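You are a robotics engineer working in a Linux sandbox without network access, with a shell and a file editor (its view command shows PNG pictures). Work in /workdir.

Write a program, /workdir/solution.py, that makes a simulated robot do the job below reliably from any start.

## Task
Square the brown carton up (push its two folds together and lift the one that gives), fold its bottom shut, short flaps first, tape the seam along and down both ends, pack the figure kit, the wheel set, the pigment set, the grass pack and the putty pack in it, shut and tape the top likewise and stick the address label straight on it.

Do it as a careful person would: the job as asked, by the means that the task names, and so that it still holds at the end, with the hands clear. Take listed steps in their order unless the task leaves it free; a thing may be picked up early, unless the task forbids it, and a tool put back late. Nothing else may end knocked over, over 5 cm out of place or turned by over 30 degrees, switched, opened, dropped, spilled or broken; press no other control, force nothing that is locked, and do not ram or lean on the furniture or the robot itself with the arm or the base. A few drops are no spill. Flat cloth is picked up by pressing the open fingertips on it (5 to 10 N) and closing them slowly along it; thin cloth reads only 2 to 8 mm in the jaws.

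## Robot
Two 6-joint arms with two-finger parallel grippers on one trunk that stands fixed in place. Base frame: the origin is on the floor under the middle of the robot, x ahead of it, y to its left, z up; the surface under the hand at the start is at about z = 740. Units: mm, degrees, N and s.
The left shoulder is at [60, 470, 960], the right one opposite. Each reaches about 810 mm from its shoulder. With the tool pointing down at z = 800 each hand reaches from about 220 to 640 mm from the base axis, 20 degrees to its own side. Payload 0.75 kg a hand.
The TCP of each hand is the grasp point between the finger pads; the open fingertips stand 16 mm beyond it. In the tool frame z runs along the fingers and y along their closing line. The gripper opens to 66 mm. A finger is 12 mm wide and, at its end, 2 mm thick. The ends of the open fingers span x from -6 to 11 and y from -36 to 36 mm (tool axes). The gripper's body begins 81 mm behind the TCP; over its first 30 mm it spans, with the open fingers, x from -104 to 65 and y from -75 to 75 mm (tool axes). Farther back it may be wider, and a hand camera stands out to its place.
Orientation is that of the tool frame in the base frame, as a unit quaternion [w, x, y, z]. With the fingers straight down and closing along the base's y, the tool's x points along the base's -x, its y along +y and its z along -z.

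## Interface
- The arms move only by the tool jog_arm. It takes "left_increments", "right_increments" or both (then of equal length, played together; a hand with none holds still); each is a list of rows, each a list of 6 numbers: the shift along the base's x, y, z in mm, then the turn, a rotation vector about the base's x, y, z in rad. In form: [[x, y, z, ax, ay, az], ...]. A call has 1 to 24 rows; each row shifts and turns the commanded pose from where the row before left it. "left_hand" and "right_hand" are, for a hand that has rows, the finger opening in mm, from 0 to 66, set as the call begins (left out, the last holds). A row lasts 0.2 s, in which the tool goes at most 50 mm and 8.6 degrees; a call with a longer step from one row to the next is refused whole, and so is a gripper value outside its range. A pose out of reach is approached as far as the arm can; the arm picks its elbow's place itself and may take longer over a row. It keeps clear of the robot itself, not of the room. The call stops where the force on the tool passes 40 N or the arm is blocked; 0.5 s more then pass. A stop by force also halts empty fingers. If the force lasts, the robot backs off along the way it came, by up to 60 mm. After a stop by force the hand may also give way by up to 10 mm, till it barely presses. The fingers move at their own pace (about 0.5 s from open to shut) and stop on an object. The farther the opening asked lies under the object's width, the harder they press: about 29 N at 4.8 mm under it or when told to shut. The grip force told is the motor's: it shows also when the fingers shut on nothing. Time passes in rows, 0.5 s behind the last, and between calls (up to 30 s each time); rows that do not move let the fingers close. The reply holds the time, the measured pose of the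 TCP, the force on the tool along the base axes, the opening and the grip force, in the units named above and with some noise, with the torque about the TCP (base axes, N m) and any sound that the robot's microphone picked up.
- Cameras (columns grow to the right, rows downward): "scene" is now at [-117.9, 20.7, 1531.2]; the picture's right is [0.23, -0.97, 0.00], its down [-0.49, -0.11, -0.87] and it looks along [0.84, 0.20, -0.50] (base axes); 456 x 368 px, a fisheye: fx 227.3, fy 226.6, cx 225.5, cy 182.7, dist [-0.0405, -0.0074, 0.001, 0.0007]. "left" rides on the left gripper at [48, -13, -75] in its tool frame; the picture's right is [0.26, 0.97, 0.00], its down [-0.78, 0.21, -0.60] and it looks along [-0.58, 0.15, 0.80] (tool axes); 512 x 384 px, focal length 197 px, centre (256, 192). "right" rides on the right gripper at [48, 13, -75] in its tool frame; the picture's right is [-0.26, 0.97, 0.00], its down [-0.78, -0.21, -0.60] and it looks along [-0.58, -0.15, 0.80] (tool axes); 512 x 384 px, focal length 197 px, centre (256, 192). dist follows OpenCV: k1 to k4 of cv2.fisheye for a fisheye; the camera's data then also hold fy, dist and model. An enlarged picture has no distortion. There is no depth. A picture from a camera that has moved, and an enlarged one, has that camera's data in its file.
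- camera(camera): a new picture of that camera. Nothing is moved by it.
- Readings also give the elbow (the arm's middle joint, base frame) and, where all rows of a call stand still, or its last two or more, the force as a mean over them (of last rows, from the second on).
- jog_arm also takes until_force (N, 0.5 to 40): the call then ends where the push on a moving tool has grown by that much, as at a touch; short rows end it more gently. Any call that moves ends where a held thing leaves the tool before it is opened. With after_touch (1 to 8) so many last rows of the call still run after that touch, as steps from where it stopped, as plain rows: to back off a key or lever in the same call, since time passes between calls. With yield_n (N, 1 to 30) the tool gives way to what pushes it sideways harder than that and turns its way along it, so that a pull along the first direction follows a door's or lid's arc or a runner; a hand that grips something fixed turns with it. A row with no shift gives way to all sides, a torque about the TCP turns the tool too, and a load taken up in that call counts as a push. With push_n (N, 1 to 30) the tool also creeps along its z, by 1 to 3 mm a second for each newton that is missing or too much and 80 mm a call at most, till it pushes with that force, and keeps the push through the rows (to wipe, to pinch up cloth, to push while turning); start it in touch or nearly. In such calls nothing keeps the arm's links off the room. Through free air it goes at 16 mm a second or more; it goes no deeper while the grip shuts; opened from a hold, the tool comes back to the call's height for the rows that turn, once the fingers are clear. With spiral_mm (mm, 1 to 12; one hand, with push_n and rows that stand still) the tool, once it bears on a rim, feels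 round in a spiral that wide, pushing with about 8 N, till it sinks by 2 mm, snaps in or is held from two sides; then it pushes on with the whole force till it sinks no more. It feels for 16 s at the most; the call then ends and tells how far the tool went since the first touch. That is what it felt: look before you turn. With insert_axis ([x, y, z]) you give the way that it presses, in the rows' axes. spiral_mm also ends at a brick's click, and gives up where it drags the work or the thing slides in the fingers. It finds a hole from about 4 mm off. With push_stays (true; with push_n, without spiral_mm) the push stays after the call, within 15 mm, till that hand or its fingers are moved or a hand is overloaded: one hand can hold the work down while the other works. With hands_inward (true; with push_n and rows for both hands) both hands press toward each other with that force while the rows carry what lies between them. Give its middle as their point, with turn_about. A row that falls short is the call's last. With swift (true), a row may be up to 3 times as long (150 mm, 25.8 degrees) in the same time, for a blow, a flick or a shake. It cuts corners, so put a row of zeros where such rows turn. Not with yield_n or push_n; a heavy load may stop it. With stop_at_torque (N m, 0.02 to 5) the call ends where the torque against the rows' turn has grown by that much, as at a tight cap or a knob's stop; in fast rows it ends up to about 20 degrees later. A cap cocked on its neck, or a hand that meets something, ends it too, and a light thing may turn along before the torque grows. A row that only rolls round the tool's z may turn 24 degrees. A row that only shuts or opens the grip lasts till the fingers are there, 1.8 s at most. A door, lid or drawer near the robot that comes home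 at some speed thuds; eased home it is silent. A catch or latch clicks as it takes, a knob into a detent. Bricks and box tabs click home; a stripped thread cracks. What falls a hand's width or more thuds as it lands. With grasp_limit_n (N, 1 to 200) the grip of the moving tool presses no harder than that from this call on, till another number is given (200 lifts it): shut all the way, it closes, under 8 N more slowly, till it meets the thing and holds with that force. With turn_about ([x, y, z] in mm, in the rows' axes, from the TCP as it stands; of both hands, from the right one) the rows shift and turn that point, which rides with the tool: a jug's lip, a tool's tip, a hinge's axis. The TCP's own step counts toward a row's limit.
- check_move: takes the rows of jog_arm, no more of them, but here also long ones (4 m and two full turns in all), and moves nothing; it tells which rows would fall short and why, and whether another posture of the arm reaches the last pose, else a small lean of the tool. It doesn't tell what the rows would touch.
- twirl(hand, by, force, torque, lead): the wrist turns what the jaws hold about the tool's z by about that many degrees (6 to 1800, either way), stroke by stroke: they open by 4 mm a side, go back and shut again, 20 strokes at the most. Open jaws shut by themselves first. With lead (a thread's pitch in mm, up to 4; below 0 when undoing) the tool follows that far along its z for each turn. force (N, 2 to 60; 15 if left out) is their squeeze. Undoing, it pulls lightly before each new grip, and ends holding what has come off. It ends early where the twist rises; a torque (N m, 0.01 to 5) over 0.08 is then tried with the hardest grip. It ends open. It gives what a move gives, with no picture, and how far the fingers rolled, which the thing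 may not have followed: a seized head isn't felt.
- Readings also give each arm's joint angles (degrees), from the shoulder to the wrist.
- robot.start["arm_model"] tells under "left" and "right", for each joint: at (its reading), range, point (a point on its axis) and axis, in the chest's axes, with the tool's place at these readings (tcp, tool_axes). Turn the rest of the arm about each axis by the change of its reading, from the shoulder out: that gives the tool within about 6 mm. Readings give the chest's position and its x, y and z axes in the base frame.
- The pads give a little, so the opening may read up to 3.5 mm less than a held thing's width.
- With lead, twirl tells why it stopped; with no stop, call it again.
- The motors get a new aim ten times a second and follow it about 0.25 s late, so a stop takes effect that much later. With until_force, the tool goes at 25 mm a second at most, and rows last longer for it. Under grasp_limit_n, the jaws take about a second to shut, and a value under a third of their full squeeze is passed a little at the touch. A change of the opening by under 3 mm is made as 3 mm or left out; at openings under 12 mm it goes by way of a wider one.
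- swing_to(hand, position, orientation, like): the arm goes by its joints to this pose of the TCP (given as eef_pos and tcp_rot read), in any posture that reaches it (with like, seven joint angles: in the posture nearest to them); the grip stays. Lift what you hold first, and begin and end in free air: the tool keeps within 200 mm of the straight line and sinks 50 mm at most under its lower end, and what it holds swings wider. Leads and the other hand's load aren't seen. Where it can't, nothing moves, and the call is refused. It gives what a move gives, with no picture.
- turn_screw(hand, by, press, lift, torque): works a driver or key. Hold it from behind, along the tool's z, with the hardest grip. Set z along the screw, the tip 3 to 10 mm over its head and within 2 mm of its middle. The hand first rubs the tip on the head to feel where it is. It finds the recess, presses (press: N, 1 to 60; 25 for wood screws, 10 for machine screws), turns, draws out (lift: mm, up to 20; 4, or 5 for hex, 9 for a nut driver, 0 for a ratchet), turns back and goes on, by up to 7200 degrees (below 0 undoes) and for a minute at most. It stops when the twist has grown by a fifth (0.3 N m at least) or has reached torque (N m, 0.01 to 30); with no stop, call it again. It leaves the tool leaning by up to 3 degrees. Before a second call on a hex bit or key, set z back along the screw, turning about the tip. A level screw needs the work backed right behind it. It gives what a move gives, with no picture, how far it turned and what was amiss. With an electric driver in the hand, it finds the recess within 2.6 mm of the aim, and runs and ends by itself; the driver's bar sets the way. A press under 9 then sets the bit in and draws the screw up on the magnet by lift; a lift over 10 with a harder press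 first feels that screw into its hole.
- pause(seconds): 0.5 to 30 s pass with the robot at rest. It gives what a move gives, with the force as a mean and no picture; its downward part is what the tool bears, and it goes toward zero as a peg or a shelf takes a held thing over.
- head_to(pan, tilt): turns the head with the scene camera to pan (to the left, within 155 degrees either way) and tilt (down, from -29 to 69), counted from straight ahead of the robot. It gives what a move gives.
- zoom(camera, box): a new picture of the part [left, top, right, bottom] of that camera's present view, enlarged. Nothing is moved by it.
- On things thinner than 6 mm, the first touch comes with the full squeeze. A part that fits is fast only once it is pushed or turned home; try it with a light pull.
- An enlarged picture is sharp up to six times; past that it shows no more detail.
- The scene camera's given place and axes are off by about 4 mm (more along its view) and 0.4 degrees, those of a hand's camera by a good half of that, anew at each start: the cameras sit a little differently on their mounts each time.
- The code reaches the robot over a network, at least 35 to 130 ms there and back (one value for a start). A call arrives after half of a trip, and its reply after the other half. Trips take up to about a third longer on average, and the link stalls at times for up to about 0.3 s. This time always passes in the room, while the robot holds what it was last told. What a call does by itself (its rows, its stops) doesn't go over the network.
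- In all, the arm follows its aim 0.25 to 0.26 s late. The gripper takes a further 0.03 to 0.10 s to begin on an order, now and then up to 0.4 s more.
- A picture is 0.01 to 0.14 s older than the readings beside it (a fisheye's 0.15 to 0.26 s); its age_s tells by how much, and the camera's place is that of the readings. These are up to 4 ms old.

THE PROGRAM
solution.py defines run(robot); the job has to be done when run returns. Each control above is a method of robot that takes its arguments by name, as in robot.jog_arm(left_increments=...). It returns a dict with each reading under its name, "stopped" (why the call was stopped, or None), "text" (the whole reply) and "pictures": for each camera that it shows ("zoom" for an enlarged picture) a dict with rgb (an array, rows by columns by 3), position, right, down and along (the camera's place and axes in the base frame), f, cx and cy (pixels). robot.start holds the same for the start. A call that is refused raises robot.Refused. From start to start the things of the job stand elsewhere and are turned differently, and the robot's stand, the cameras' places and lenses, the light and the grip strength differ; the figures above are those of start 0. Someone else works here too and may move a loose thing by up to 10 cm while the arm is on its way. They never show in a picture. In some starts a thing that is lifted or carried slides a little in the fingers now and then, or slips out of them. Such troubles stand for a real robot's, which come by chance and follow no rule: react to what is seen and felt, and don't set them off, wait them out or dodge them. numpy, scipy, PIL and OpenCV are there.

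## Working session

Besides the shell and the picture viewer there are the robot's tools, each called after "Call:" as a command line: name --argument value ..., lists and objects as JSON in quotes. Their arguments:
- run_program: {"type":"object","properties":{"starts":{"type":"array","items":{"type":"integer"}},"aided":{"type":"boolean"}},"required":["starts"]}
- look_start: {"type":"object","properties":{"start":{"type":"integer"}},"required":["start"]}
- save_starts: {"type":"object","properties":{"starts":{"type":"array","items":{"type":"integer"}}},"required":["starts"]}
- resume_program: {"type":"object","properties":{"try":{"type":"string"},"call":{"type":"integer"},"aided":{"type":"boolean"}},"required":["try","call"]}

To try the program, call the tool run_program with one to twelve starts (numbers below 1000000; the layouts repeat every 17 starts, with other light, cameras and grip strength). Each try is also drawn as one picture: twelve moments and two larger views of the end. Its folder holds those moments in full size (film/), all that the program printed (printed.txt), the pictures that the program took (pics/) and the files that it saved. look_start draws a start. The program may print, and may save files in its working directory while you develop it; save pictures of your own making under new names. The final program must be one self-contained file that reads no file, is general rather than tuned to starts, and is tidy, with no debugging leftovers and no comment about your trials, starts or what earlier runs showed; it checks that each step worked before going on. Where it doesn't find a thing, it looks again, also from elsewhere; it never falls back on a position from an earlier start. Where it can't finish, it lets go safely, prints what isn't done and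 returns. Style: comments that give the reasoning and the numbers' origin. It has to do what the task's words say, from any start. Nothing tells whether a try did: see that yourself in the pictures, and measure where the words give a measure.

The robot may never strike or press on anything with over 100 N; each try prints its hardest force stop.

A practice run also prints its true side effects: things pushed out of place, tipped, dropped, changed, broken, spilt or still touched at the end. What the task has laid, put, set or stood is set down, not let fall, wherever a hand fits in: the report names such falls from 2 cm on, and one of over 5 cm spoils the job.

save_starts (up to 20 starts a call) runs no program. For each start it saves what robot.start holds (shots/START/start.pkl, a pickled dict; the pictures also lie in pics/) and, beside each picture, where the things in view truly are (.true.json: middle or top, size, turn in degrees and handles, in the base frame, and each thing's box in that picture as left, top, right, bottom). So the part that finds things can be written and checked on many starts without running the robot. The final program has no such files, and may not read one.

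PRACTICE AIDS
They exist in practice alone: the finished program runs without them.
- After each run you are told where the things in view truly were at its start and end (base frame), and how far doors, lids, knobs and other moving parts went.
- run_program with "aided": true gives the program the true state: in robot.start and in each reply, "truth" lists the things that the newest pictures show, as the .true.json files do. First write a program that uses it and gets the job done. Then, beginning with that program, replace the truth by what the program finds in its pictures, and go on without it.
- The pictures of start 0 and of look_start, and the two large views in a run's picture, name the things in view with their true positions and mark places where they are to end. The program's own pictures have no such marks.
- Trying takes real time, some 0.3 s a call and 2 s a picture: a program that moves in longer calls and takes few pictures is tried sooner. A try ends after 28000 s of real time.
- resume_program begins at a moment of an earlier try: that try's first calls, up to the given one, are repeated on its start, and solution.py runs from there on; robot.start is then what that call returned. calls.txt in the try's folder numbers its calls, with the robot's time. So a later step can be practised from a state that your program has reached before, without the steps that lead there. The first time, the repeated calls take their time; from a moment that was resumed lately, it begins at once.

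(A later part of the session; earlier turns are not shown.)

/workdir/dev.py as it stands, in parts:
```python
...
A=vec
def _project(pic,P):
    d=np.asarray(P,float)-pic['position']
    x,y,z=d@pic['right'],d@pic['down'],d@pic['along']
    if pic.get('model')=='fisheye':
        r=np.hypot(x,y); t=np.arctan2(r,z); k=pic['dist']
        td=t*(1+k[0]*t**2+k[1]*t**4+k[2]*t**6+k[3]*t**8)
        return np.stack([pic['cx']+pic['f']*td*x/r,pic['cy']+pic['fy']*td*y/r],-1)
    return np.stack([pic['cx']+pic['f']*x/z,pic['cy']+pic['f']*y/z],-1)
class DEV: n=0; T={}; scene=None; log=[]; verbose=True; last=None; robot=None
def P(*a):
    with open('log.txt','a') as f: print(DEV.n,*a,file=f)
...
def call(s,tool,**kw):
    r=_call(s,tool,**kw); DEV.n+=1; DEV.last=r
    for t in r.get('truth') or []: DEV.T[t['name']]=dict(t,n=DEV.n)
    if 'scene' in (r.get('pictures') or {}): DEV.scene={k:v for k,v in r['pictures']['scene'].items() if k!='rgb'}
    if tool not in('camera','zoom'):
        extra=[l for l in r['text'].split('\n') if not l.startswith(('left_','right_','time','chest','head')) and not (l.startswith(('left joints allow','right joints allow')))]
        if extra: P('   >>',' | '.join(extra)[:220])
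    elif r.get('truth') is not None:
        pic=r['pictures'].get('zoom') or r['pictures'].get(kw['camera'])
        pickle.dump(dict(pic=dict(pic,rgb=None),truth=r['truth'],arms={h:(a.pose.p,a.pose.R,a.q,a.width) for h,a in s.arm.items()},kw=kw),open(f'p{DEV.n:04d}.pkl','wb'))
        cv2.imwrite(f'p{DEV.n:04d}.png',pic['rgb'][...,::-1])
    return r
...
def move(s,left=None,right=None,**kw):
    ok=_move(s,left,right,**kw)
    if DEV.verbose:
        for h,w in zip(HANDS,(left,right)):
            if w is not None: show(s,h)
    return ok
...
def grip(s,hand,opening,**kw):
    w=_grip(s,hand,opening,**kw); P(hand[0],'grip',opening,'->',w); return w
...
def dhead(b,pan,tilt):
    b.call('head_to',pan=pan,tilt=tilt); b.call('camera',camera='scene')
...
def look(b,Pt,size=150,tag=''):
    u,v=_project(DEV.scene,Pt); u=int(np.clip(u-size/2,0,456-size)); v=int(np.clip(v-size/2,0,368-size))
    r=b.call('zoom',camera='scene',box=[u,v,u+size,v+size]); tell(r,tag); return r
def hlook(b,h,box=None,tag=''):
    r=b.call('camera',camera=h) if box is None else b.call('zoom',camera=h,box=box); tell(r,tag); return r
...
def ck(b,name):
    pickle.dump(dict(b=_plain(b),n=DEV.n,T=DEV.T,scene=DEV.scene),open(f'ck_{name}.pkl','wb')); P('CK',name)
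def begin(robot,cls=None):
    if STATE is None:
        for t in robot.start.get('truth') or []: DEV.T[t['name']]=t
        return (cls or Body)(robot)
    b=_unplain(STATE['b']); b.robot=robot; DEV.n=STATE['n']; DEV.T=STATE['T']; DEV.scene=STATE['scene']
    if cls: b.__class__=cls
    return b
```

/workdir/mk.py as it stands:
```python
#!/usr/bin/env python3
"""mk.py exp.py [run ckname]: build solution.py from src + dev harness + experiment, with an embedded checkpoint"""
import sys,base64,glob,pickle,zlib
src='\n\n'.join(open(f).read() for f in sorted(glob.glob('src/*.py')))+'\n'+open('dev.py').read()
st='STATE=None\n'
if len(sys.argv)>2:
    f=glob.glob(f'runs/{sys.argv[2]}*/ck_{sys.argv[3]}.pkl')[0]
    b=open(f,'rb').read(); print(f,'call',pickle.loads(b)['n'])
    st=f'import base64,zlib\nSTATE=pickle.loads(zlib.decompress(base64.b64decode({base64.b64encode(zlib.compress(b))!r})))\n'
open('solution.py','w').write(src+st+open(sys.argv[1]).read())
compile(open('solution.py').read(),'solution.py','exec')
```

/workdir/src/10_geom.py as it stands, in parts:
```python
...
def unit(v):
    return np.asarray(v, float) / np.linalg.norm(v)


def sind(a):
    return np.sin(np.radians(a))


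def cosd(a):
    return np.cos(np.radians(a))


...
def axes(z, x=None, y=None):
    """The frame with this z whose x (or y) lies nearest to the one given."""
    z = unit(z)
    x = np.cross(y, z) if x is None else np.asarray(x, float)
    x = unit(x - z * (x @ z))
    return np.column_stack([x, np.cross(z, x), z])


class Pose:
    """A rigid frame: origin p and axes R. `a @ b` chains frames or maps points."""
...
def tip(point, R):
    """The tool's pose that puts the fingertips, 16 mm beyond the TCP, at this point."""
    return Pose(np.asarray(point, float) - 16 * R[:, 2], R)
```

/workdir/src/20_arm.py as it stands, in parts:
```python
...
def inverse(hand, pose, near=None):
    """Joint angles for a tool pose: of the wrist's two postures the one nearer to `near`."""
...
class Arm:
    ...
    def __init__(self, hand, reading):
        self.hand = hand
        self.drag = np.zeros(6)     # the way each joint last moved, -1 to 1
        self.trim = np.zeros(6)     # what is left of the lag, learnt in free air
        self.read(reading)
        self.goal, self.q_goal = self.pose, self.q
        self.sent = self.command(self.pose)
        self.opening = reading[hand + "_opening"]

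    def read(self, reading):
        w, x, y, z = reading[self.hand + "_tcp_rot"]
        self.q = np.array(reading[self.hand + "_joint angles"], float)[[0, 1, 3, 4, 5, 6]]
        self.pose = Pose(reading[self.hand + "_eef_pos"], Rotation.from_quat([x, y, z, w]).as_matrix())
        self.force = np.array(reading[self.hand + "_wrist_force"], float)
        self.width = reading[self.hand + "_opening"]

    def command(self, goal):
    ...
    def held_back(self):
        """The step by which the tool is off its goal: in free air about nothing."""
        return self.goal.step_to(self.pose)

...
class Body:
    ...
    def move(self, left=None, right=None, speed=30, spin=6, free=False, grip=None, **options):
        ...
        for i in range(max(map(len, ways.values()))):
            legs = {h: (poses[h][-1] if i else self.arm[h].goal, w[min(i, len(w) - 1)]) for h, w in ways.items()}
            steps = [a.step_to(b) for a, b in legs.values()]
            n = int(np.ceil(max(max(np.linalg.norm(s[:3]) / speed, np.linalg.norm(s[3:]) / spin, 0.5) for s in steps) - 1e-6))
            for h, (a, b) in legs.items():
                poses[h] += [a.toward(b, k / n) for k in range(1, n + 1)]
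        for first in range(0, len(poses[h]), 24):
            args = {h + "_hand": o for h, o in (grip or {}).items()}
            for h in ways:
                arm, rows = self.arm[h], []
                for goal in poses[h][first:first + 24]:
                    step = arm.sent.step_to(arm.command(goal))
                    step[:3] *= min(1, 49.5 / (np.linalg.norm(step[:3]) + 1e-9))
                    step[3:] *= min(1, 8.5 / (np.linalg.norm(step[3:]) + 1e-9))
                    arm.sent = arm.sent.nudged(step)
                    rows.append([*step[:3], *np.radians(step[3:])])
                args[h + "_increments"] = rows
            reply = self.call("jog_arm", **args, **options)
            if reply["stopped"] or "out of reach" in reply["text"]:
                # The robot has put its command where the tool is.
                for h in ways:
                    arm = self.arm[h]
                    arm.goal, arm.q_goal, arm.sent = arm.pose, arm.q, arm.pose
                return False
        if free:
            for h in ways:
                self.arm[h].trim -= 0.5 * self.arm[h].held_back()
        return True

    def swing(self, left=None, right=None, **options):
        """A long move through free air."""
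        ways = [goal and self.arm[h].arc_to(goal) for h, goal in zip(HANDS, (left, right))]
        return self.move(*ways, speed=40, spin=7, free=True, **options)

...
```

View /workdir/v/a.png

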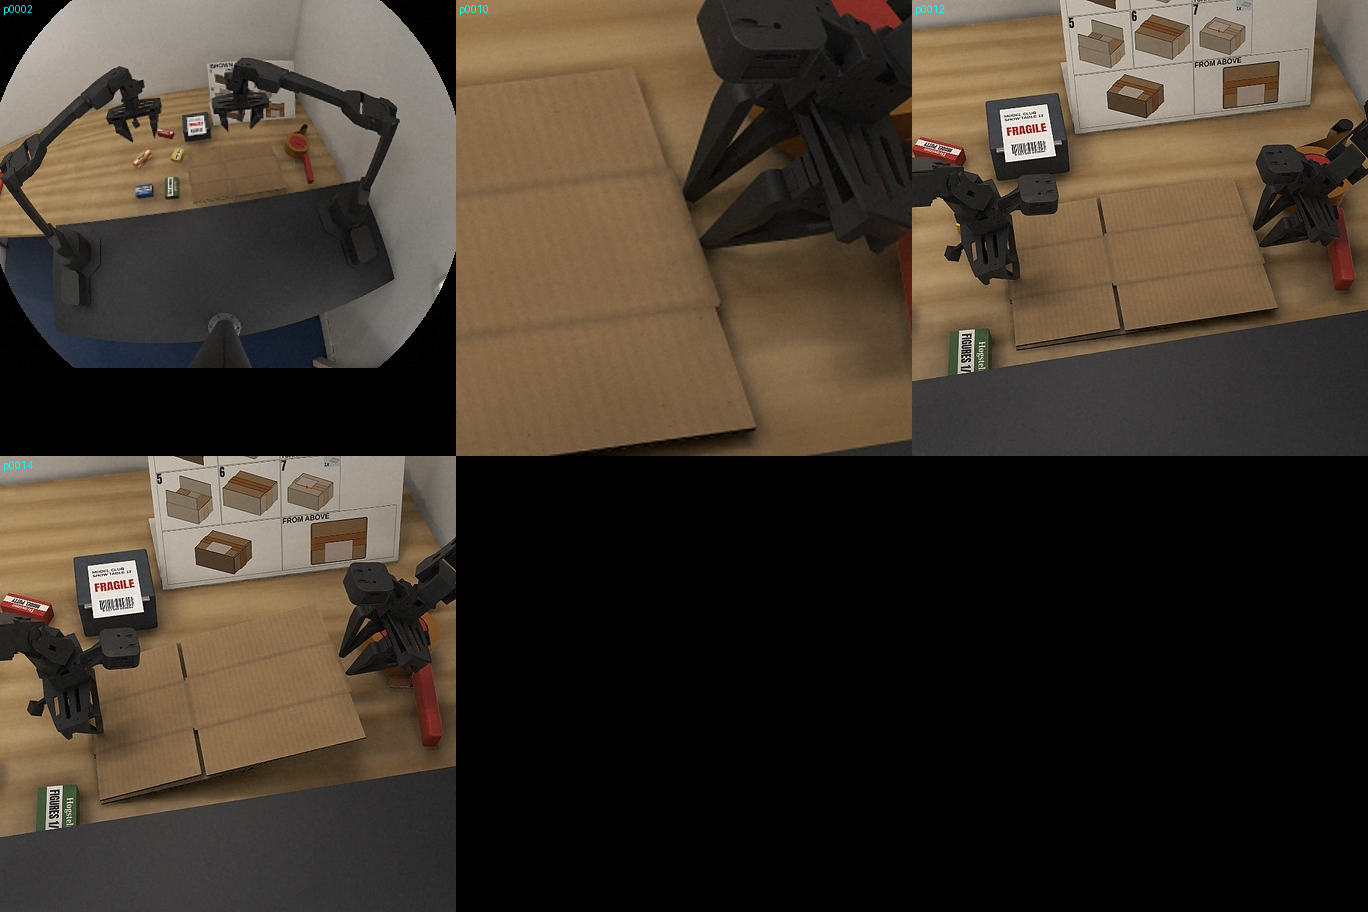

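```bash
cd /workdir
cat > e1.py <<'E'
def run(robot):
    b=begin(robot); L,R=b.arm['left'],b.arm['right']
    dhead(b,-10,58)
    c=A(365,-65,740)
    RL=axes(A(0,-sind(5),-cosd(5)),Y); RR=axes(A(0,sind(5),-cosd(5)),-Y)
    b.swing(left=tip(c+A(0,124,150),RL),right=tip(c+A(0,-276,150),RR),grip={'left':30,'right':30})
    b.move(left=tip(c+A(0,124,40),RL),right=tip(c+A(0,-276,40),RR),speed=20,free=True)
    b.move(left=tip(c+A(0,124,15),RL),right=tip(c+A(0,-276,15),RR),speed=10,free=True)
    b.move(left=tip(c+A(0,124,-5),RL),right=tip(c+A(0,-276,-5),RR),speed=5)
    zl=L.held_back()[2]-5; zr=R.held_back()[2]-5; P('table',zl,zr)
    b.move(left=tip(c+A(0,124,zl+1),RL),right=tip(c+A(0,-276,zr+1),RR),speed=5)
    ck(b,'a')
    for d in (6,14,20,26,32):
        b.move(left=tip(c+A(-d/3,116-d,zl+1),RL),right=tip(c+A(-d/3,-266+d,zr+1),RR),speed=4)
        if d>10: look(b,c+A(0,-75,10),130)
    ck(b,'b')
    p0=R.goal
    def arc(t,pre): return p0+A(0,150*(1-cosd(t))-pre,150*sind(t))
    b.move(right=[arc(t,0) for t in(5,10)],speed=5)
    look(b,c+A(0,-75,60),150)
E
python3 mk.py e1.py
```

```text
(no output)
```

Call:
run_program --starts '[0]' --aided true

```text
start 0: the program ran to its end; ended at 22 s after 18 calls; force stops 1, the hardest at 40 N; side effects: show carton back is still touched; show carton left is still touched; picture: runs/011_start0/film.png
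truly, at the start (base frame, mm): brown carton middle [365.0, -65.0, 742.0], turned -90.0 degrees; figure kit middle [318.0, 117.0, 753.0], turned 177.0 degrees; brown carton inside top [325.0, -65.0, 818.0], turned -90.0 degrees; wheel set middle [320.0, 228.0, 755.0], turned 90.0 degrees; pigment set middle [486.0, 243.0, 757.0], turned -48.0 degrees; grass pack middle [476.0, 85.0, 752.0], turned -24.0 degrees; putty pack middle [620.0, 138.0, 754.0], turned 61.0 degrees; address label middle [580.0, -10.0, 815.0], turned -90.0 degrees; brown carton back bottom flap middle [281.0, -215.0, 751.0], turned to 0.0 degrees (shut 90.0, open 0.0); brown carton back wall middle [365.0, -215.0, 751.0], turned to 178.0 degrees (shut 90.0, open 0.0); brown carton front bottom flap middle [281.0, -65.0, 742.0], turned to 0.0 degrees (shut 90.0, open 0.0); brown carton left bottom flap middle [285.0, -30.0, 748.0], turned to 0.0 degrees (shut 90.0, open 0.0); brown carton left wall middle [365.0, -30.0, 748.0], turned to 2.0 degrees (shut 90.0, open 0.0); brown carton back top flap middle [449.0, -215.0, 751.0], turned to 0.0 degrees (shut 90.0, open 0.0); brown carton front top flap middle [449.0, -65.0, 742.0], turned to 0.0 degrees (shut 90.0, open 0.0); brown carton left top flap middle [445.0, -30.0, 748.0], turned to 0.0 degrees (shut 90.0, open 0.0)
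truly, at the end (base frame, mm): brown carton middle [378.0, -62.0, 751.0], turned -92.0 degrees; figure kit middle [318.0, 117.0, 753.0], turned 177.0 degrees; brown carton inside top [339.0, -55.0, 827.0], turned -92.0 degrees; wheel set middle [320.0, 228.0, 755.0], turned 90.0 degrees; pigment set middle [486.0, 243.0, 757.0], turned -48.0 degrees; grass pack middle [476.0, 85.0, 752.0], turned -24.0 degrees; putty pack middle [620.0, 138.0, 754.0], turned 61.0 degrees; address label middle [580.0, -10.0, 815.0], turned -90.0 degrees; brown carton left wall middle [380.0, -26.0, 755.0], turned to 2.0 degrees (shut 90.0, open 0.0); brown carton right wall middle [370.0, -246.0, 766.0], turned to 2.0 degrees (shut 90.0, open 0.0); brown carton left top flap middle [460.0, -30.0, 755.0], turned to 0.0 degrees (shut 90.0, open 0.0); brown carton left bottom flap middle [300.0, -23.0, 754.0], turned to 0.0 degrees (shut 90.0, open 0.0); brown carton right bottom flap middle [291.0, -243.0, 766.0], turned to -0.0 degrees (shut 90.0, open 0.0); brown carton right top flap middle [450.0, -250.0, 766.0], turned to -0.0 degrees (shut 90.0, open 0.0); brown carton back wall middle [372.0, -211.0, 770.0], turned to 178.0 degrees (shut 90.0, open 0.0); red tape gun middle [394.0, -433.0, 769.0], turned -10.0 degrees
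truly, parts that move: brown carton back bottom flap turns from 90 (shut) to 0 (open) degrees: 0 at the start, 0 to 0 on the way, 0 at the end; brown carton back wall turns from 90 (shut) to 0 (open) degrees: 178 at the start, 178 to 178 on the way, 178 at the end; brown carton front bottom flap turns from 90 (shut) to 0 (open) degrees: 0 at the start, 0 to 0 on the way, -0 at the end; brown carton left bottom flap turns from 90 (shut) to 0 (open) degrees: 0 at the start, 0 to 0 on the way, 0 at the end; brown carton left wall turns from 90 (shut) to 0 (open) degrees: 2 at the start, 2 to 2 on the way, 2 at the end; brown carton back top flap turns from 90 (shut) to 0 (open) degrees: 0 at the start, 0 to 0 on the way, 0 at the end; brown carton front top flap turns from 90 (shut) to 0 (open) degrees: 0 at the start, 0 to 0 on the way, -0 at the end; brown carton left top flap turns from 90 (shut) to 0 (open) degrees: 0 at the start, 0 to 0 on the way, 0 at the end
```

```bash
cd /workdir; N=3 ./L 3 456
```

```text
/workdir/runs/011_start0/
3 l [365  58 906] e [-0.1 -1.9  0.2] [0 0 0] F [-8 11 -2] o 30.1 q [ 52  32  73   4  71 -39]
3 r [ 364 -341  900] e [-0.6  1.2 -5.5] [ 0  0 -1] F [11  4 -2] o 30.1 q [ 20   2 120   5  56 -72]
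4 l [365  59 796] e [-0.2 -1.1  0.5] [0 0 0] F [ 2 -3  4] o 30.1 q [ 52  40  81   4  55 -40]
4 r [ 365 -343  795] e [-0.4 -0.9 -1.2] [0 0 0] F [2 1 4] o 30.1 q [ 20  16 126   8  36 -76]
5 l [364  59 772] e [-0.5 -1.1  0.6] [0 0 0] F [ 2 -2  4] o 30.1 q [ 52  43  81   4  52 -40]
5 r [ 365 -344  770] e [ 0.3 -1.1 -0.5] [0 0 0] F [3 0 5] o 30.1 q [ 20  20 126   8  32 -77]
6 l [363  62 756] e [-2.   2.1  5. ] [0 1 0] F [-11  14  18] o 29.1 q [ 52  45  81   4  51 -40]
6 r [ 366 -344  757] e [ 0.9 -1.3  6.3] [0 0 0] F [-7 -4 29] o 31.0 q [ 20  23 127   9  29 -78]
6 table -0.03911516946800475 1.2608848305320635
7 l [363  62 756] e [-2.2  1.8 -0.7] [1 1 0] F [ 3 -3  0] o 29.4 q [ 52  45  81   4  51 -40]
7 r [ 365 -343  757] e [-0.1 -0.9 -0.9] [0 0 0] F [ 6  2 -6] o 29.8 q [ 20  23 127   9  29 -78]
7 CK a
8 l [366  51 756] e [ 3.   4.6 -0.7] [1 0 0] F [-10  15   4] o 30.1 q [ 53  47  77   3  53 -39]
8 r [ 363 -330  758] e [ 0.3 -3.4 -0.2] [0 0 0] F [-9 -7  6] o 29.8 q [ 22  23 126   9  30 -75]
9 l [367  50 756] e [ 6.7 12.1 -0.8] [2 0 0] F [-12  22  10] o 30.4 q [ 53  47  76   3  54 -39]
9 r [ 364 -330  758] e [  3.5 -11.1  -0.1] [ 0  0 -2] F [-10 -12  10] o 29.4 q [ 22  23 126   9  30 -73]
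10 T  C[366, -61, 743] yaw-90 tilt0 In[327, -62, 819] bB=0 bw=178 ft=-0 gun[394, -433, 769] -10 0 lB=0 lt=0 lw=2 rB=-0
11 l [368  50 756] e [ 9.8 17.8 -1. ] [2 1 0] F [-15  29  12] o 30.4 q [ 53  48  75   2  56 -39]
11 r [ 364 -330  758] e [  5.6 -17.1  -0.1] [-1  0 -3] F [-11 -17  13] o 29.4 q [ 22  23 126   8  30 -72]
12 T  C[367, -62, 743] yaw-91 tilt0 In[327, -62, 819] bB=0 bw=178 ft=-0 gun[394, -433, 769] -10 0 lB=0 lt=0 lw=2 rB=-0
13    >> stops so far: 1, the hardest at 40 N | stopped in row 2 (left hand): the force on the tool passed its limit at 40 N (the readings are from after the stop); the commanded pose is now the measured one
13 l [370  50 756] e [0. 0. 0.] [0 0 0] F [ 3 -3  1] o 29.8 q [ 53  48  74   2  57 -39]
13 r [ 364 -330  758] e [0. 0. 0.] [0 0 0] F [ 0  0 -1] o 29.8 q [ 22  23 125   8  30 -72]
14 T  C[368, -62, 742] yaw-91 tilt0 In[329, -62, 819] bB=0 bw=178 ft=-0 gun[394, -433, 769] -10 0 lB=0 lt=0 lw=2 rB=-0
15    >> stops so far: 1, the hardest at 40 N
15 l [381  50 756] e [27.1 29.8 -0.5] [2 0 1] F [-12  32   3] o 30.1 q [ 52  49  73   2  56 -38]
15 r [ 365 -330  760] e [ 10.3 -29.6   1.6] [ 0  1 -5] F [ -5 -22   2] o 30.1 q [ 22  23 125   9  31 -71]
16 T  C[377, -62, 743] yaw-92 tilt0 In[338, -61, 820] bB=0 bw=178 ft=-0 gun[394, -433, 769] -10 0 lB=0 lt=0 lw=2 rB=-0
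16 CK b
17    >> stops so far: 1, the hardest at 40 N
17 r [ 366 -328  786] e [ 11.7 -30.    1.7] [ 0  1 -5] F [  0 -19  -7] o 30.1 q [ 22  19 125   8  36 -69]
18 T  C[378, -62, 751] yaw-92 tilt4 In[339, -55, 827] bB=0 bw=178 fB=-0 ft=-0 gun[394, -433, 769] -10 0 lB=0 lt=0 lw=2
```

View /workdir/v/a.png

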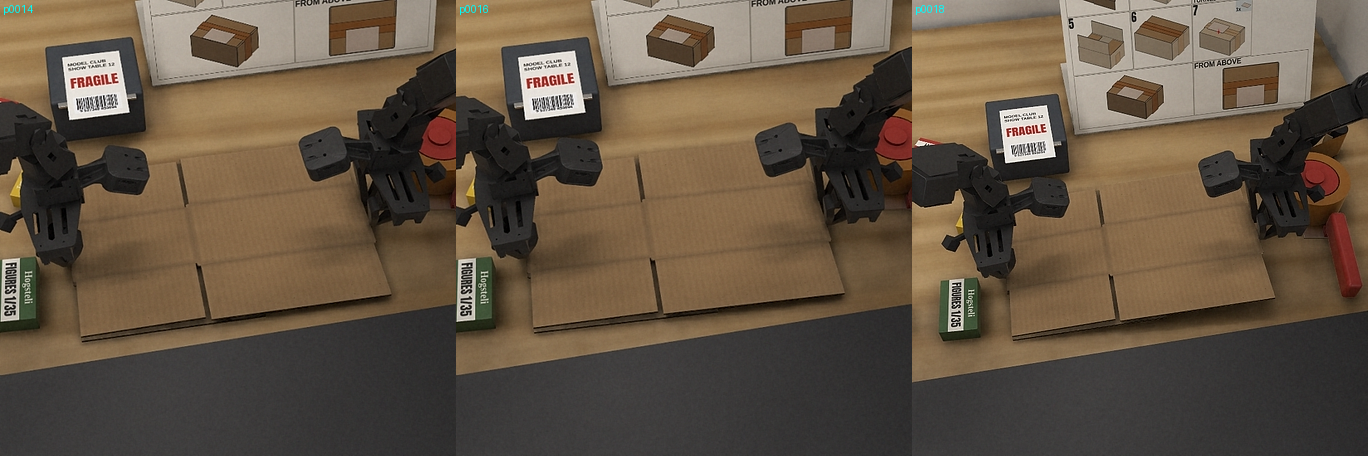

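```bash
cd /workdir; cat > e1.py <<'E'
def run(robot):
    b=begin(robot); L,R=b.arm['left'],b.arm['right']
    dhead(b,-10,40)
    cam=DEV.scene['position']
    b.swing(left=Pose(A(320,400,1050),axes(-Z,y=Y)))
    Pt=A(330,-40,1200); d=unit(Pt-cam); z=unit(np.cross(Z,d)); w=np.cross(d,z)
    for RR,g in((axes(z,x=d),66),(axes(z,x=-w),66),(axes(z,x=-w),0),(axes(z,x=d),0)):
        P(inverse('right',Pose(Pt,RR)))
        b.swing(right=Pose(Pt,RR),grip={'right':g})
        b.grip('right',g)
        look(b,Pt-70*z,110); look(b,Pt-15*z,58)
E
python3 mk.py e1.py; cat > env.py <<'E'
import glob
for f in sorted(glob.glob('/workdir/src/*.py')): exec(compile(open(f).read(),f,'exec'))
STATE=None
exec(open('/workdir/dev.py').read())
E
cat > t.py <<'E'
exec(open('env.py').read())
cam=A(-122,-14,1515)
Pt=A(330,-40,1200); d=unit(Pt-cam); z=unit(np.cross(Z,d)); w=np.cross(d,z)
for x in (d,-d,w,-w): print(x,inverse('right',Pose(Pt,axes(z,x=x))))
E
python3 t.py
```

```text
[ 0.8 -0.  -0.6] [  41.7   -1.4  103.2  101.6   46.2 -161.6]
[-0.8  0.   0.6] [ 41.7  -1.4 103.2 101.6  46.2  18.4]
[ 0.6 -0.   0.8] [ 41.7  -1.4 103.2 101.6  46.2 108.4]
[-0.6  0.  -0.8] [ 41.7  -1.4 103.2 101.6  46.2 -71.6]
```

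Call:
run_program --starts '[0]' --aided true

```text
start 0: the program ran to its end; ended at 30 s after 20 calls; force stops 0; side effects: none; picture: runs/012_start0/film.png
truly, at the start (base frame, mm): brown carton middle [365.0, -65.0, 742.0], turned -90.0 degrees; figure kit middle [318.0, 117.0, 753.0], turned 177.0 degrees; brown carton inside top [325.0, -65.0, 818.0], turned -90.0 degrees; wheel set middle [320.0, 228.0, 755.0], turned 90.0 degrees; pigment set middle [486.0, 243.0, 757.0], turned -48.0 degrees; grass pack middle [476.0, 85.0, 752.0], turned -24.0 degrees; putty pack middle [620.0, 138.0, 754.0], turned 61.0 degrees; address label middle [580.0, -10.0, 815.0], turned -90.0 degrees; brown carton back bottom flap middle [281.0, -215.0, 751.0], turned to 0.0 degrees (shut 90.0, open 0.0); brown carton back wall middle [365.0, -215.0, 751.0], turned to 178.0 degrees (shut 90.0, open 0.0); brown carton front bottom flap middle [281.0, -65.0, 742.0], turned to 0.0 degrees (shut 90.0, open 0.0); brown carton left bottom flap middle [285.0, -30.0, 748.0], turned to 0.0 degrees (shut 90.0, open 0.0); brown carton left wall middle [365.0, -30.0, 748.0], turned to 2.0 degrees (shut 90.0, open 0.0); brown carton back top flap middle [449.0, -215.0, 751.0], turned to 0.0 degrees (shut 90.0, open 0.0); brown carton front top flap middle [449.0, -65.0, 742.0], turned to 0.0 degrees (shut 90.0, open 0.0); brown carton left top flap middle [445.0, -30.0, 748.0], turned to 0.0 degrees (shut 90.0, open 0.0)
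truly, at the end (base frame, mm): brown carton middle [365.0, -65.0, 742.0], turned -90.0 degrees; figure kit middle [318.0, 117.0, 753.0], turned 177.0 degrees; brown carton inside top [325.0, -65.0, 818.0], turned -90.0 degrees; wheel set middle [320.0, 228.0, 755.0], turned 90.0 degrees; pigment set middle [486.0, 243.0, 757.0], turned -48.0 degrees; grass pack middle [476.0, 85.0, 752.0], turned -24.0 degrees; putty pack middle [620.0, 138.0, 754.0], turned 61.0 degrees; address label middle [580.0, -10.0, 815.0], turned -90.0 degrees; brown carton left wall middle [365.0, -30.0, 748.0], turned to 2.0 degrees (shut 90.0, open 0.0); brown carton left bottom flap middle [285.0, -30.0, 748.0], turned to 0.0 degrees (shut 90.0, open 0.0)
truly, parts that move: brown carton back bottom flap turns from 90 (shut) to 0 (open) degrees: 0 at the start, 0 to 0 on the way, 0 at the end; brown carton back wall turns from 90 (shut) to 0 (open) degrees: 178 at the start, 178 to 178 on the way, 178 at the end; brown carton front bottom flap turns from 90 (shut) to 0 (open) degrees: 0 at the start, 0 to 0 on the way, 0 at the end; brown carton left bottom flap turns from 90 (shut) to 0 (open) degrees: 0 at the start, 0 to 0 on the way, 0 at the end; brown carton left wall turns from 90 (shut) to 0 (open) degrees: 2 at the start, 2 to 2 on the way, 2 at the end; brown carton back top flap turns from 90 (shut) to 0 (open) degrees: 0 at the start, 0 to 0 on the way, 0 at the end; brown carton front top flap turns from 90 (shut) to 0 (open) degrees: 0 at the start, 0 to 0 on the way, 0 at the end; brown carton left top flap turns from 90 (shut) to 0 (open) degrees: 0 at the start, 0 to 0 on the way, 0 at the end
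```

```bash
cd /workdir; cat > t.py <<'E'
exec(open('env.py').read())
import sys
d=sorted(glob.glob('runs/*/'),key=lambda p:p)[-1]
ims=[]
for f in sorted(glob.glob(d+'p*.pkl'))[1:]:
    D=pickle.load(open(f,'rb')); im=cv2.imread(f[:-3]+'png'); im=(255*(im/255.)**0.55).astype(np.uint8)
    p,R,q,w=D['arms']['right']; T=Pose(p,R)
    side=abs(R[:,1]@D['pic']['along'])>0.7
    big=D['pic']['f']>1100
    for z in range(-200,21,20):
        for x in range(-100,101,20):
            u,v=_project(D['pic'],T@(A(x,0,z) if side else A(0,x,z)))
            cv2.circle(im,(int(round(u)),int(round(v))),1 if (x or z) else 2,(0,255,0) if x and z else (0,0,255),-1)
            if x==40 and z==0: cv2.putText(im,'+40',(int(u),int(v)),0,0.4,(0,255,255))
    ims.append(im)
cv2.imwrite('v/a.png',np.vstack([np.hstack([ims[0],ims[2],ims[6]]),np.hstack([ims[1],ims[5],ims[7]])]))
E
python3 t.py
```

```text
(no output)
```

View /workdir/v/a.png

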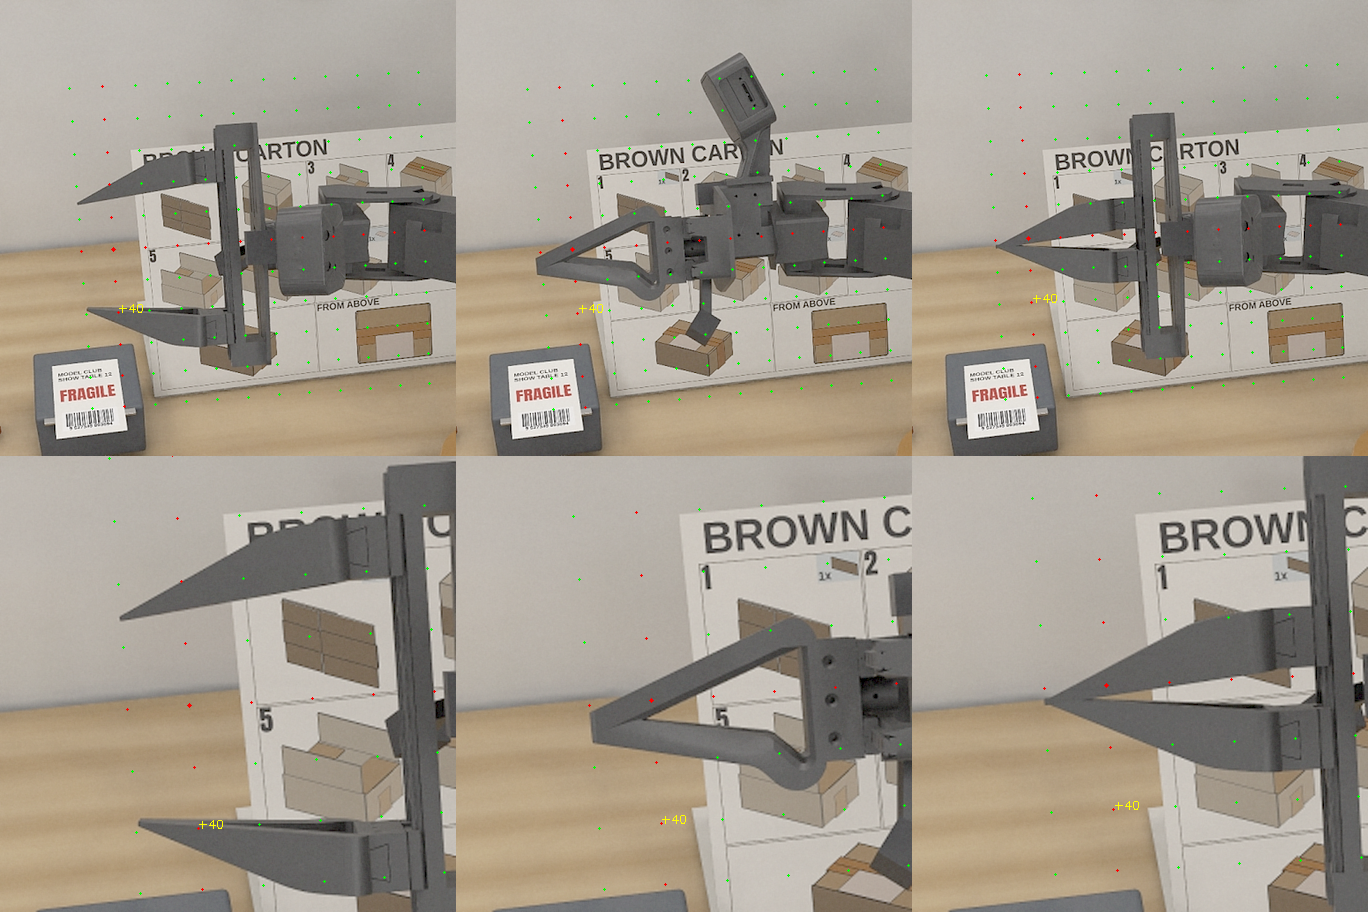

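```bash
cd /workdir
cat > e1.py <<'E'
def run(robot):
    b=begin(robot); L,R=b.arm['left'],b.arm['right']
    dhead(b,-10,58)
    c=A(365,-65,740)
    RL=axes(A(0,-sind(17),-cosd(17)),-Y); RR=axes(A(0,sind(17),-cosd(17)),Y)
    b.swing(left=tip(c+A(0,126,150),RL),right=tip(c+A(0,-276,150),RR),grip={'left':10,'right':10})
    b.move(left=tip(c+A(0,126,40),RL),right=tip(c+A(0,-276,40),RR),speed=20,free=True)
    b.move(left=tip(c+A(0,126,15),RL),right=tip(c+A(0,-276,15),RR),speed=10,free=True)
    b.move(left=tip(c+A(0,126,-3),RL),right=tip(c+A(0,-276,-3),RR),speed=5)
    zl=L.held_back()[2]-3; zr=R.held_back()[2]-3; P('table',zl,zr)
    ck(b,'a')
    for hl,hr in((1,6),(2,8),(0,4),(3,7),(1,9)):
        b.move(left=tip(c+A(0,124,zl+hl),RL),right=tip(c+A(0,-274,zr+hr),RR),speed=5)
        for d in (8,24):
            b.move(left=tip(c+A(-d/2.5,118-d,zl+hl),RL),right=tip(c+A(-d/3,-268+d,zr+hr),RR),speed=4)
        look(b,c+A(0,-75,10),130)
        if DEV.T['brown carton left wall']['now']>4: break
        c[:2]=DEV.T['brown carton']['centre'][:2]
    ck(b,'b')
    p0=R.goal
    def arc(t,pre): return p0+A(0,150*(1-cosd(t))-pre,150*sind(t))
    b.move(right=[arc(t,0) for t in(5,10)],speed=5)
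    look(b,c+A(0,-75,60),150)
E
python3 mk.py e1.py
```

```text
(no output)
```

Call:
run_program --starts '[0]' --aided true

```text
start 0: the program ran to its end; ended at 37 s after 28 calls; force stops 1, the hardest at 40 N; side effects: none; picture: runs/013_start0/film.png
truly, at the start (base frame, mm): brown carton middle [365.0, -65.0, 742.0], turned -90.0 degrees; figure kit middle [318.0, 117.0, 753.0], turned 177.0 degrees; brown carton inside top [325.0, -65.0, 818.0], turned -90.0 degrees; wheel set middle [320.0, 228.0, 755.0], turned 90.0 degrees; pigment set middle [486.0, 243.0, 757.0], turned -48.0 degrees; grass pack middle [476.0, 85.0, 752.0], turned -24.0 degrees; putty pack middle [620.0, 138.0, 754.0], turned 61.0 degrees; address label middle [580.0, -10.0, 815.0], turned -90.0 degrees; brown carton back bottom flap middle [281.0, -215.0, 751.0], turned to 0.0 degrees (shut 90.0, open 0.0); brown carton back wall middle [365.0, -215.0, 751.0], turned to 178.0 degrees (shut 90.0, open 0.0); brown carton front bottom flap middle [281.0, -65.0, 742.0], turned to 0.0 degrees (shut 90.0, open 0.0); brown carton left bottom flap middle [285.0, -30.0, 748.0], turned to 0.0 degrees (shut 90.0, open 0.0); brown carton left wall middle [365.0, -30.0, 748.0], turned to 2.0 degrees (shut 90.0, open 0.0); brown carton back top flap middle [449.0, -215.0, 751.0], turned to 0.0 degrees (shut 90.0, open 0.0); brown carton front top flap middle [449.0, -65.0, 742.0], turned to 0.0 degrees (shut 90.0, open 0.0); brown carton left top flap middle [445.0, -30.0, 748.0], turned to 0.0 degrees (shut 90.0, open 0.0)
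truly, at the end (base frame, mm): brown carton middle [385.0, -67.0, 742.0], turned -90.0 degrees; figure kit middle [318.0, 117.0, 753.0], turned 177.0 degrees; brown carton inside top [345.0, -67.0, 818.0], turned -90.0 degrees; wheel set middle [320.0, 228.0, 755.0], turned 90.0 degrees; pigment set middle [486.0, 243.0, 757.0], turned -48.0 degrees; grass pack middle [476.0, 85.0, 752.0], turned -24.0 degrees; putty pack middle [620.0, 138.0, 754.0], turned 61.0 degrees; address label middle [580.0, -10.0, 815.0], turned -90.0 degrees; brown carton left wall middle [385.0, -32.0, 748.0], turned to 2.0 degrees (shut 90.0, open 0.0); brown carton left bottom flap middle [305.0, -31.0, 748.0], turned to 0.0 degrees (shut 90.0, open 0.0); brown carton left top flap middle [465.0, -32.0, 748.0], turned to 0.0 degrees (shut 90.0, open 0.0); brown carton back wall middle [384.0, -217.0, 751.0], turned to 178.0 degrees (shut 90.0, open 0.0); brown carton right bottom flap middle [303.0, -252.0, 744.0], turned to -0.0 degrees (shut 90.0, open 0.0); brown carton front bottom flap middle [301.0, -66.0, 742.0], turned to 0.0 degrees (shut 90.0, open 0.0); red tape gun middle [394.0, -433.0, 769.0], turned -10.0 degrees; brown carton back bottom flap middle [300.0, -216.0, 751.0], turned to 0.0 degrees (shut 90.0, open 0.0)
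truly, parts that move: brown carton back bottom flap turns from 90 (shut) to 0 (open) degrees: 0 at the start, 0 to 0 on the way, 0 at the end; brown carton back wall turns from 90 (shut) to 0 (open) degrees: 178 at the start, 177.9 to 178 on the way, 178 at the end; brown carton front bottom flap turns from 90 (shut) to 0 (open) degrees: 0 at the start, 0 to 0 on the way, 0 at the end; brown carton left bottom flap turns from 90 (shut) to 0 (open) degrees: 0 at the start, 0 to 0 on the way, 0 at the end; brown carton left wall turns from 90 (shut) to 0 (open) degrees: 2 at the start, 2 to 2.1 on the way, 2 at the end; brown carton back top flap turns from 90 (shut) to 0 (open) degrees: 0 at the start, 0 to 0 on the way, 0 at the end; brown carton front top flap turns from 90 (shut) to 0 (open) degrees: 0 at the start, 0 to 0 on the way, 0 at the end; brown carton left top flap turns from 90 (shut) to 0 (open) degrees: 0 at the start, 0 to 0 on the way, 0 at the end
```

```bash
cd /workdir; N=3 W=130 ./L 3 456
```

```text
/workdir/runs/013_start0/
3 l [366  65 906] e [ 1.5 -1.1  0.4] [0 0 0] F [ 2 -2  4] o 10.2 q [ 48  26  86  14  56 132]
3 r [ 365 -345  900] e [-0.2  0.3 -5.6] [0 1 0] F [10  2 -1] o 9.9 q [ 12   1 123  21  54  90]
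4 l [368  66 796] e [ 2.7 -0.1  0.4] [0 0 0] F [ 2 -2  4] o 10.2 q [ 48  36  91  17  41 127]
4 r [ 364 -346  794] e [-0.6 -0.4 -1.6] [0 0 0] F [2 0 4] o 9.9 q [ 12  16 129  31  35  76]
5 l [367  66 771] e [1.6 0.8 0.6] [0 0 0] F [ 2 -2  4] o 10.2 q [ 48  39  92  18  38 125]
5 r [ 365 -347  769] e [ 0.2 -1.5 -1.7] [0 0 0] F [3 0 5] o 9.9 q [ 12  21 129  34  31  73]
6 l [365  66 754] e [0.4 0.5 1.7] [0 0 0] F [-3  4  9] o 9.6 q [ 48  41  92  20  36 124]
6 r [ 366 -346  758] e [ 0.5 -0.6  5.3] [0 0 0] F [-8 -5 26] o 11.5 q [ 12  23 129  37  29  69]
6 table -1.300876095408512 2.299123904591511
6 CK a
7 l [364  63 756] e [-0.6 -0.7  0.6] [0 0 0] F [-2  3  2] o 10.2 q [ 49  41  92  19  36 125]
7 r [ 363 -343  762] e [-1.8  0.6 -1.8] [0 0 0] F [ 4  2 -9] o 9.9 q [ 13  22 129  35  30  72]
8 l [362  56 754] e [ 0.5  5.9 -0.8] [1 0 0] F [-12  18  11] o 9.6 q [ 50  42  90  18  37 127]
8 r [ 365 -336  763] e [ 2.3 -6.5 -0.8] [ 0  0 -1] F [-3 -8 -2] o 9.9 q [ 14  22 129  35  29  74]
9 l [367  54 754] e [11.8 19.9 -0.6] [2 1 1] F [-16  31  18] o 9.3 q [ 50  43  87  16  40 129]
9 r [ 369 -338  762] e [ 12.1 -24.3  -1.3] [ 0 -1 -3] F [  6 -18  -3] o 9.9 q [ 14  22 129  35  28  76]
10 T  C[371, -66, 742] yaw-90 tilt0 In[331, -66, 818] bB=0 bw=178 fB=0 gun[394, -433, 769] -10 0 lB=0 lt=0 lw=2 rB=-0
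11 l [367  60 754] e [-3.8 -3.2 -1.8] [0 0 0] F [  8 -11  -4] o 10.2 q [ 49  42  90  19  37 124]
11 r [ 372 -343  766] e [0.9 1.5 0.6] [0 0 0] F [-8 -1  2] o 9.9 q [ 12  22 128  34  31  72]
12 l [369  55 754] e [ 1.4  6.7 -1.8] [0 0 0] F [-11  17   7] o 9.9 q [ 49  42  89  18  38 126]
12 r [ 372 -337  764] e [ 4.  -6.1 -1.2] [ 0  0 -1] F [-4 -7  5] o 9.9 q [ 14  22 128  34  30  74]
13 l [374  53 754] e [13.  20.4 -1.9] [2 0 1] F [-14  29  15] o 9.6 q [ 49  43  86  16  40 129]
13 r [ 375 -339  763] e [ 11.6 -24.   -2.2] [ 0 -1 -4] F [  4 -16   3] o 9.9 q [ 14  22 128  34  29  77]
14 T  C[378, -67, 742] yaw-90 tilt0 In[339, -67, 818] bB=0 bw=178 fB=0 gun[394, -433, 769] -10 0 lB=0 lt=0 lw=2 rB=-0
15 l [374  56 754] e [-3.5 -5.6  0.1] [-1  0 -1] F [  8 -12  -3] o 10.2 q [ 48  42  88  19  37 123]
15 r [ 378 -344  760] e [ 0.1  1.3 -1.1] [0 0 0] F [-8  0  3] o 9.9 q [ 12  24 126  34  31  72]
16 l [378  55 754] e [3.  7.  0.2] [1 0 0] F [-13  18  12] o 9.6 q [ 48  43  86  17  39 126]
16 r [ 379 -337  760] e [ 3.4 -5.4 -1.2] [ 0  0 -1] F [-5 -6  4] o 9.9 q [ 13  24 126  34  30  75]
17    >> stops so far: 1, the hardest at 40 N | stopped in row 5 (left hand): the force on the tool passed its limit at 40 N (the 
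17 l [382  52 754] e [0. 0. 0.] [0 0 0] F [1 0 1] o 9.6 q [ 48  44  84  16  41 128]
17 r [ 381 -339  759] e [0. 0. 0.] [0 0 0] F [-4  0  1] o 9.9 q [ 13  24 126  34  29  76]
18 T  C[384, -68, 742] yaw-90 tilt0 In[345, -67, 819] bB=0 bw=178 ft=0 gun[394, -433, 769] -10 0 lB=0 lt=0 lw=2 rB=-0
19    >> stops so far: 1, the hardest at 40 N
19 l [385  58 762] e [ 1.  -2.5  4.9] [ 0 -1  0] F [ 10 -11  -6] o 10.2 q [ 47  42  87  18  39 124]
19 r [ 388 -345  771] e [3.5 1.5 6.3] [ 0 -1  0] F [-2  0 -7] o 9.9 q [ 12  22 125  32  32  74]
20    >> stops so far: 1, the hardest at 40 N
20 l [382  43 767] e [ 1.  -3.6 10.2] [-1 -1  0] F [-9 10  2] o 10.2 q [ 49  43  85  17  39 126]
20 r [ 385 -330  772] e [3.7 2.5 7.2] [ 0 -1  0] F [ 0 -1 -4] o 9.9 q [ 14  22 125  32  32  77]
21    >> stops so far: 1, the hardest at 40 N
21 l [375  27 768] e [ 0.6 -4.1 10.5] [-1 -1  0] F [-8 11  2] o 10.2 q [ 51  44  82  16  40 129]
21 r [ 380 -314  772] e [4.3 2.4 7.8] [ 0 -1  0] F [ 5  1 -7] o 9.9 q [ 17  22 125  32  30  79]
22 T  C[384, -68, 742] yaw-90 tilt0 In[345, -68, 818] bB=0 bw=178 fB=0 gun[394, -433, 769] -10 0 lB=0 lt=0 lw=2 rB=-0
23    >> stops so far: 1, the hardest at 40 N
23 l [385  59 760] e [ 1.  -1.8  4.9] [-1  0  0] F [ 10 -12  -6] o 10.2 q [ 47  42  87  19  38 123]
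23 r [ 385 -344  773] e [1.2 2.3 6.8] [ 0 -1  0] F [ 0  1 -8] o 9.9 q [ 12  22 125  31  33  75]
24    >> stops so far: 1, the hardest at 40 N
24 l [381  42 766] e [ 0.4 -4.7 10.8] [-1 -1  0] F [-9  9  3] o 10.2 q [ 49  43  85  18  39 126]
24 r [ 385 -330  774] e [4.1 2.5 7.8] [ 0 -1  0] F [-2 -1 -3] o 9.9 q [ 14  22 125  32  32  77]
25    >> stops so far: 1, the hardest at 40 N
25 l [375  27 766] e [ 0.8 -3.5 10.9] [-1 -1  0] F [-9 11  2] o 10.2 q [ 51  44  82  17  40 129]
25 r [ 380 -314  775] e [4.4 2.5 8.3] [ 0 -1  0] F [ 5  1 -5] o 9.9 q [ 17  22 125  32  31  80]
26 T  C[385, -67, 742] yaw-90 tilt0 In[345, -67, 818] bB=0 bw=178 fB=0 gun[394, -433, 769] -10 0 lB=0 lt=0 lw=2 rB=-0
26 CK b
27    >> stops so far: 1, the hardest at 40 N
27 r [ 380 -312  800] e [3.7 2.1 7.1] [ 0 -1  0] F [-1 -1 -7] o 9.9 q [ 18  18 124  28  35  84]
28 T  C[385, -67, 742] yaw-90 tilt0 In[345, -67, 818] bB=0 bw=178 fB=0 gun[394, -433, 769] -10 0 lB=0 lt=0 lw=2 rB=-0
```

```bash
cd /workdir; python3 - <<'E'
s=open('src/20_arm.py').read()
s=s.replace("""                # The robot has put its command where the tool is.
                for h in ways:
                    arm = self.arm[h]
                    arm.goal, arm.q_goal, arm.sent = arm.pose, arm.q, arm.pose
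""","""                for h in ways:
                    self.arm[h].restart()
""")
s=s.replace("""        self.drag = np.zeros(6)     # the way each joint last moved, -1 to 1
        self.trim = np.zeros(6)     # what is left of the lag, learnt in free air
        self.read(reading)
        self.goal, self.q_goal = self.pose, self.q
        self.sent = self.command(self.pose)
        self.opening = reading[hand + "_opening"]
""","""        self.trim = np.zeros(6)     # what is left of the lag, learnt in free air
        self.read(reading)
        self.restart()

    def restart(self):
        \"\"\"At the start and after a stop the robot's command is the one that holds the tool where it is.\"\"\"
        self.drag = np.zeros(6)     # the way each joint last moved, -1 to 1
        self.q_goal = self.q
        self.sent = self.command(self.pose)
        self.drag[:] = 0
""")
open('src/20_arm.py','w').write(s)
s=open('dev.py').read()
s=s.replace("if not l.startswith(('left_','right_','time','chest','head'))","if not l.startswith(('left_','right_','time','chest','head','stops so far'))")
open('dev.py','w').write(s)
E
cat > e1.py <<'E'
def run(robot):
    b=begin(robot); L,R=b.arm['left'],b.arm['right']
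    dhead(b,-10,58)
    c=A(365,-65,740)
    look(b,A(290,-105,750),58)
    RR=axes(-Z,y=Y)
    b.swing(left=Pose(A(320,300,1000),RR),right=tip(A(305,-105,900),RR),grip={'right':0})
    b.move(right=tip(A(305,-105,790),RR),speed=20,free=True)
    b.move(right=tip(A(305,-105,765),RR),speed=10,free=True)
    b.move(right=tip(A(305,-105,755),RR),speed=5,free=True)
    hlook(b,'right',[200,90,330,220])
    b.move(right=tip(A(305,-105,742),RR),speed=3)
    hlook(b,'right',[200,90,330,220])
    ck(b,'a')
    b.grip('right',15)
    hlook(b,'right',[200,90,330,220])
    b.move(right=tip(A(305,-105,765),RR),speed=3)
    look(b,c+A(0,-75,60),150)
    b.move(right=tip(A(305,-105,800),RR),speed=5)
    look(b,c+A(0,-75,60),150)
E
python3 mk.py e1.py
```

```text
(no output)
```

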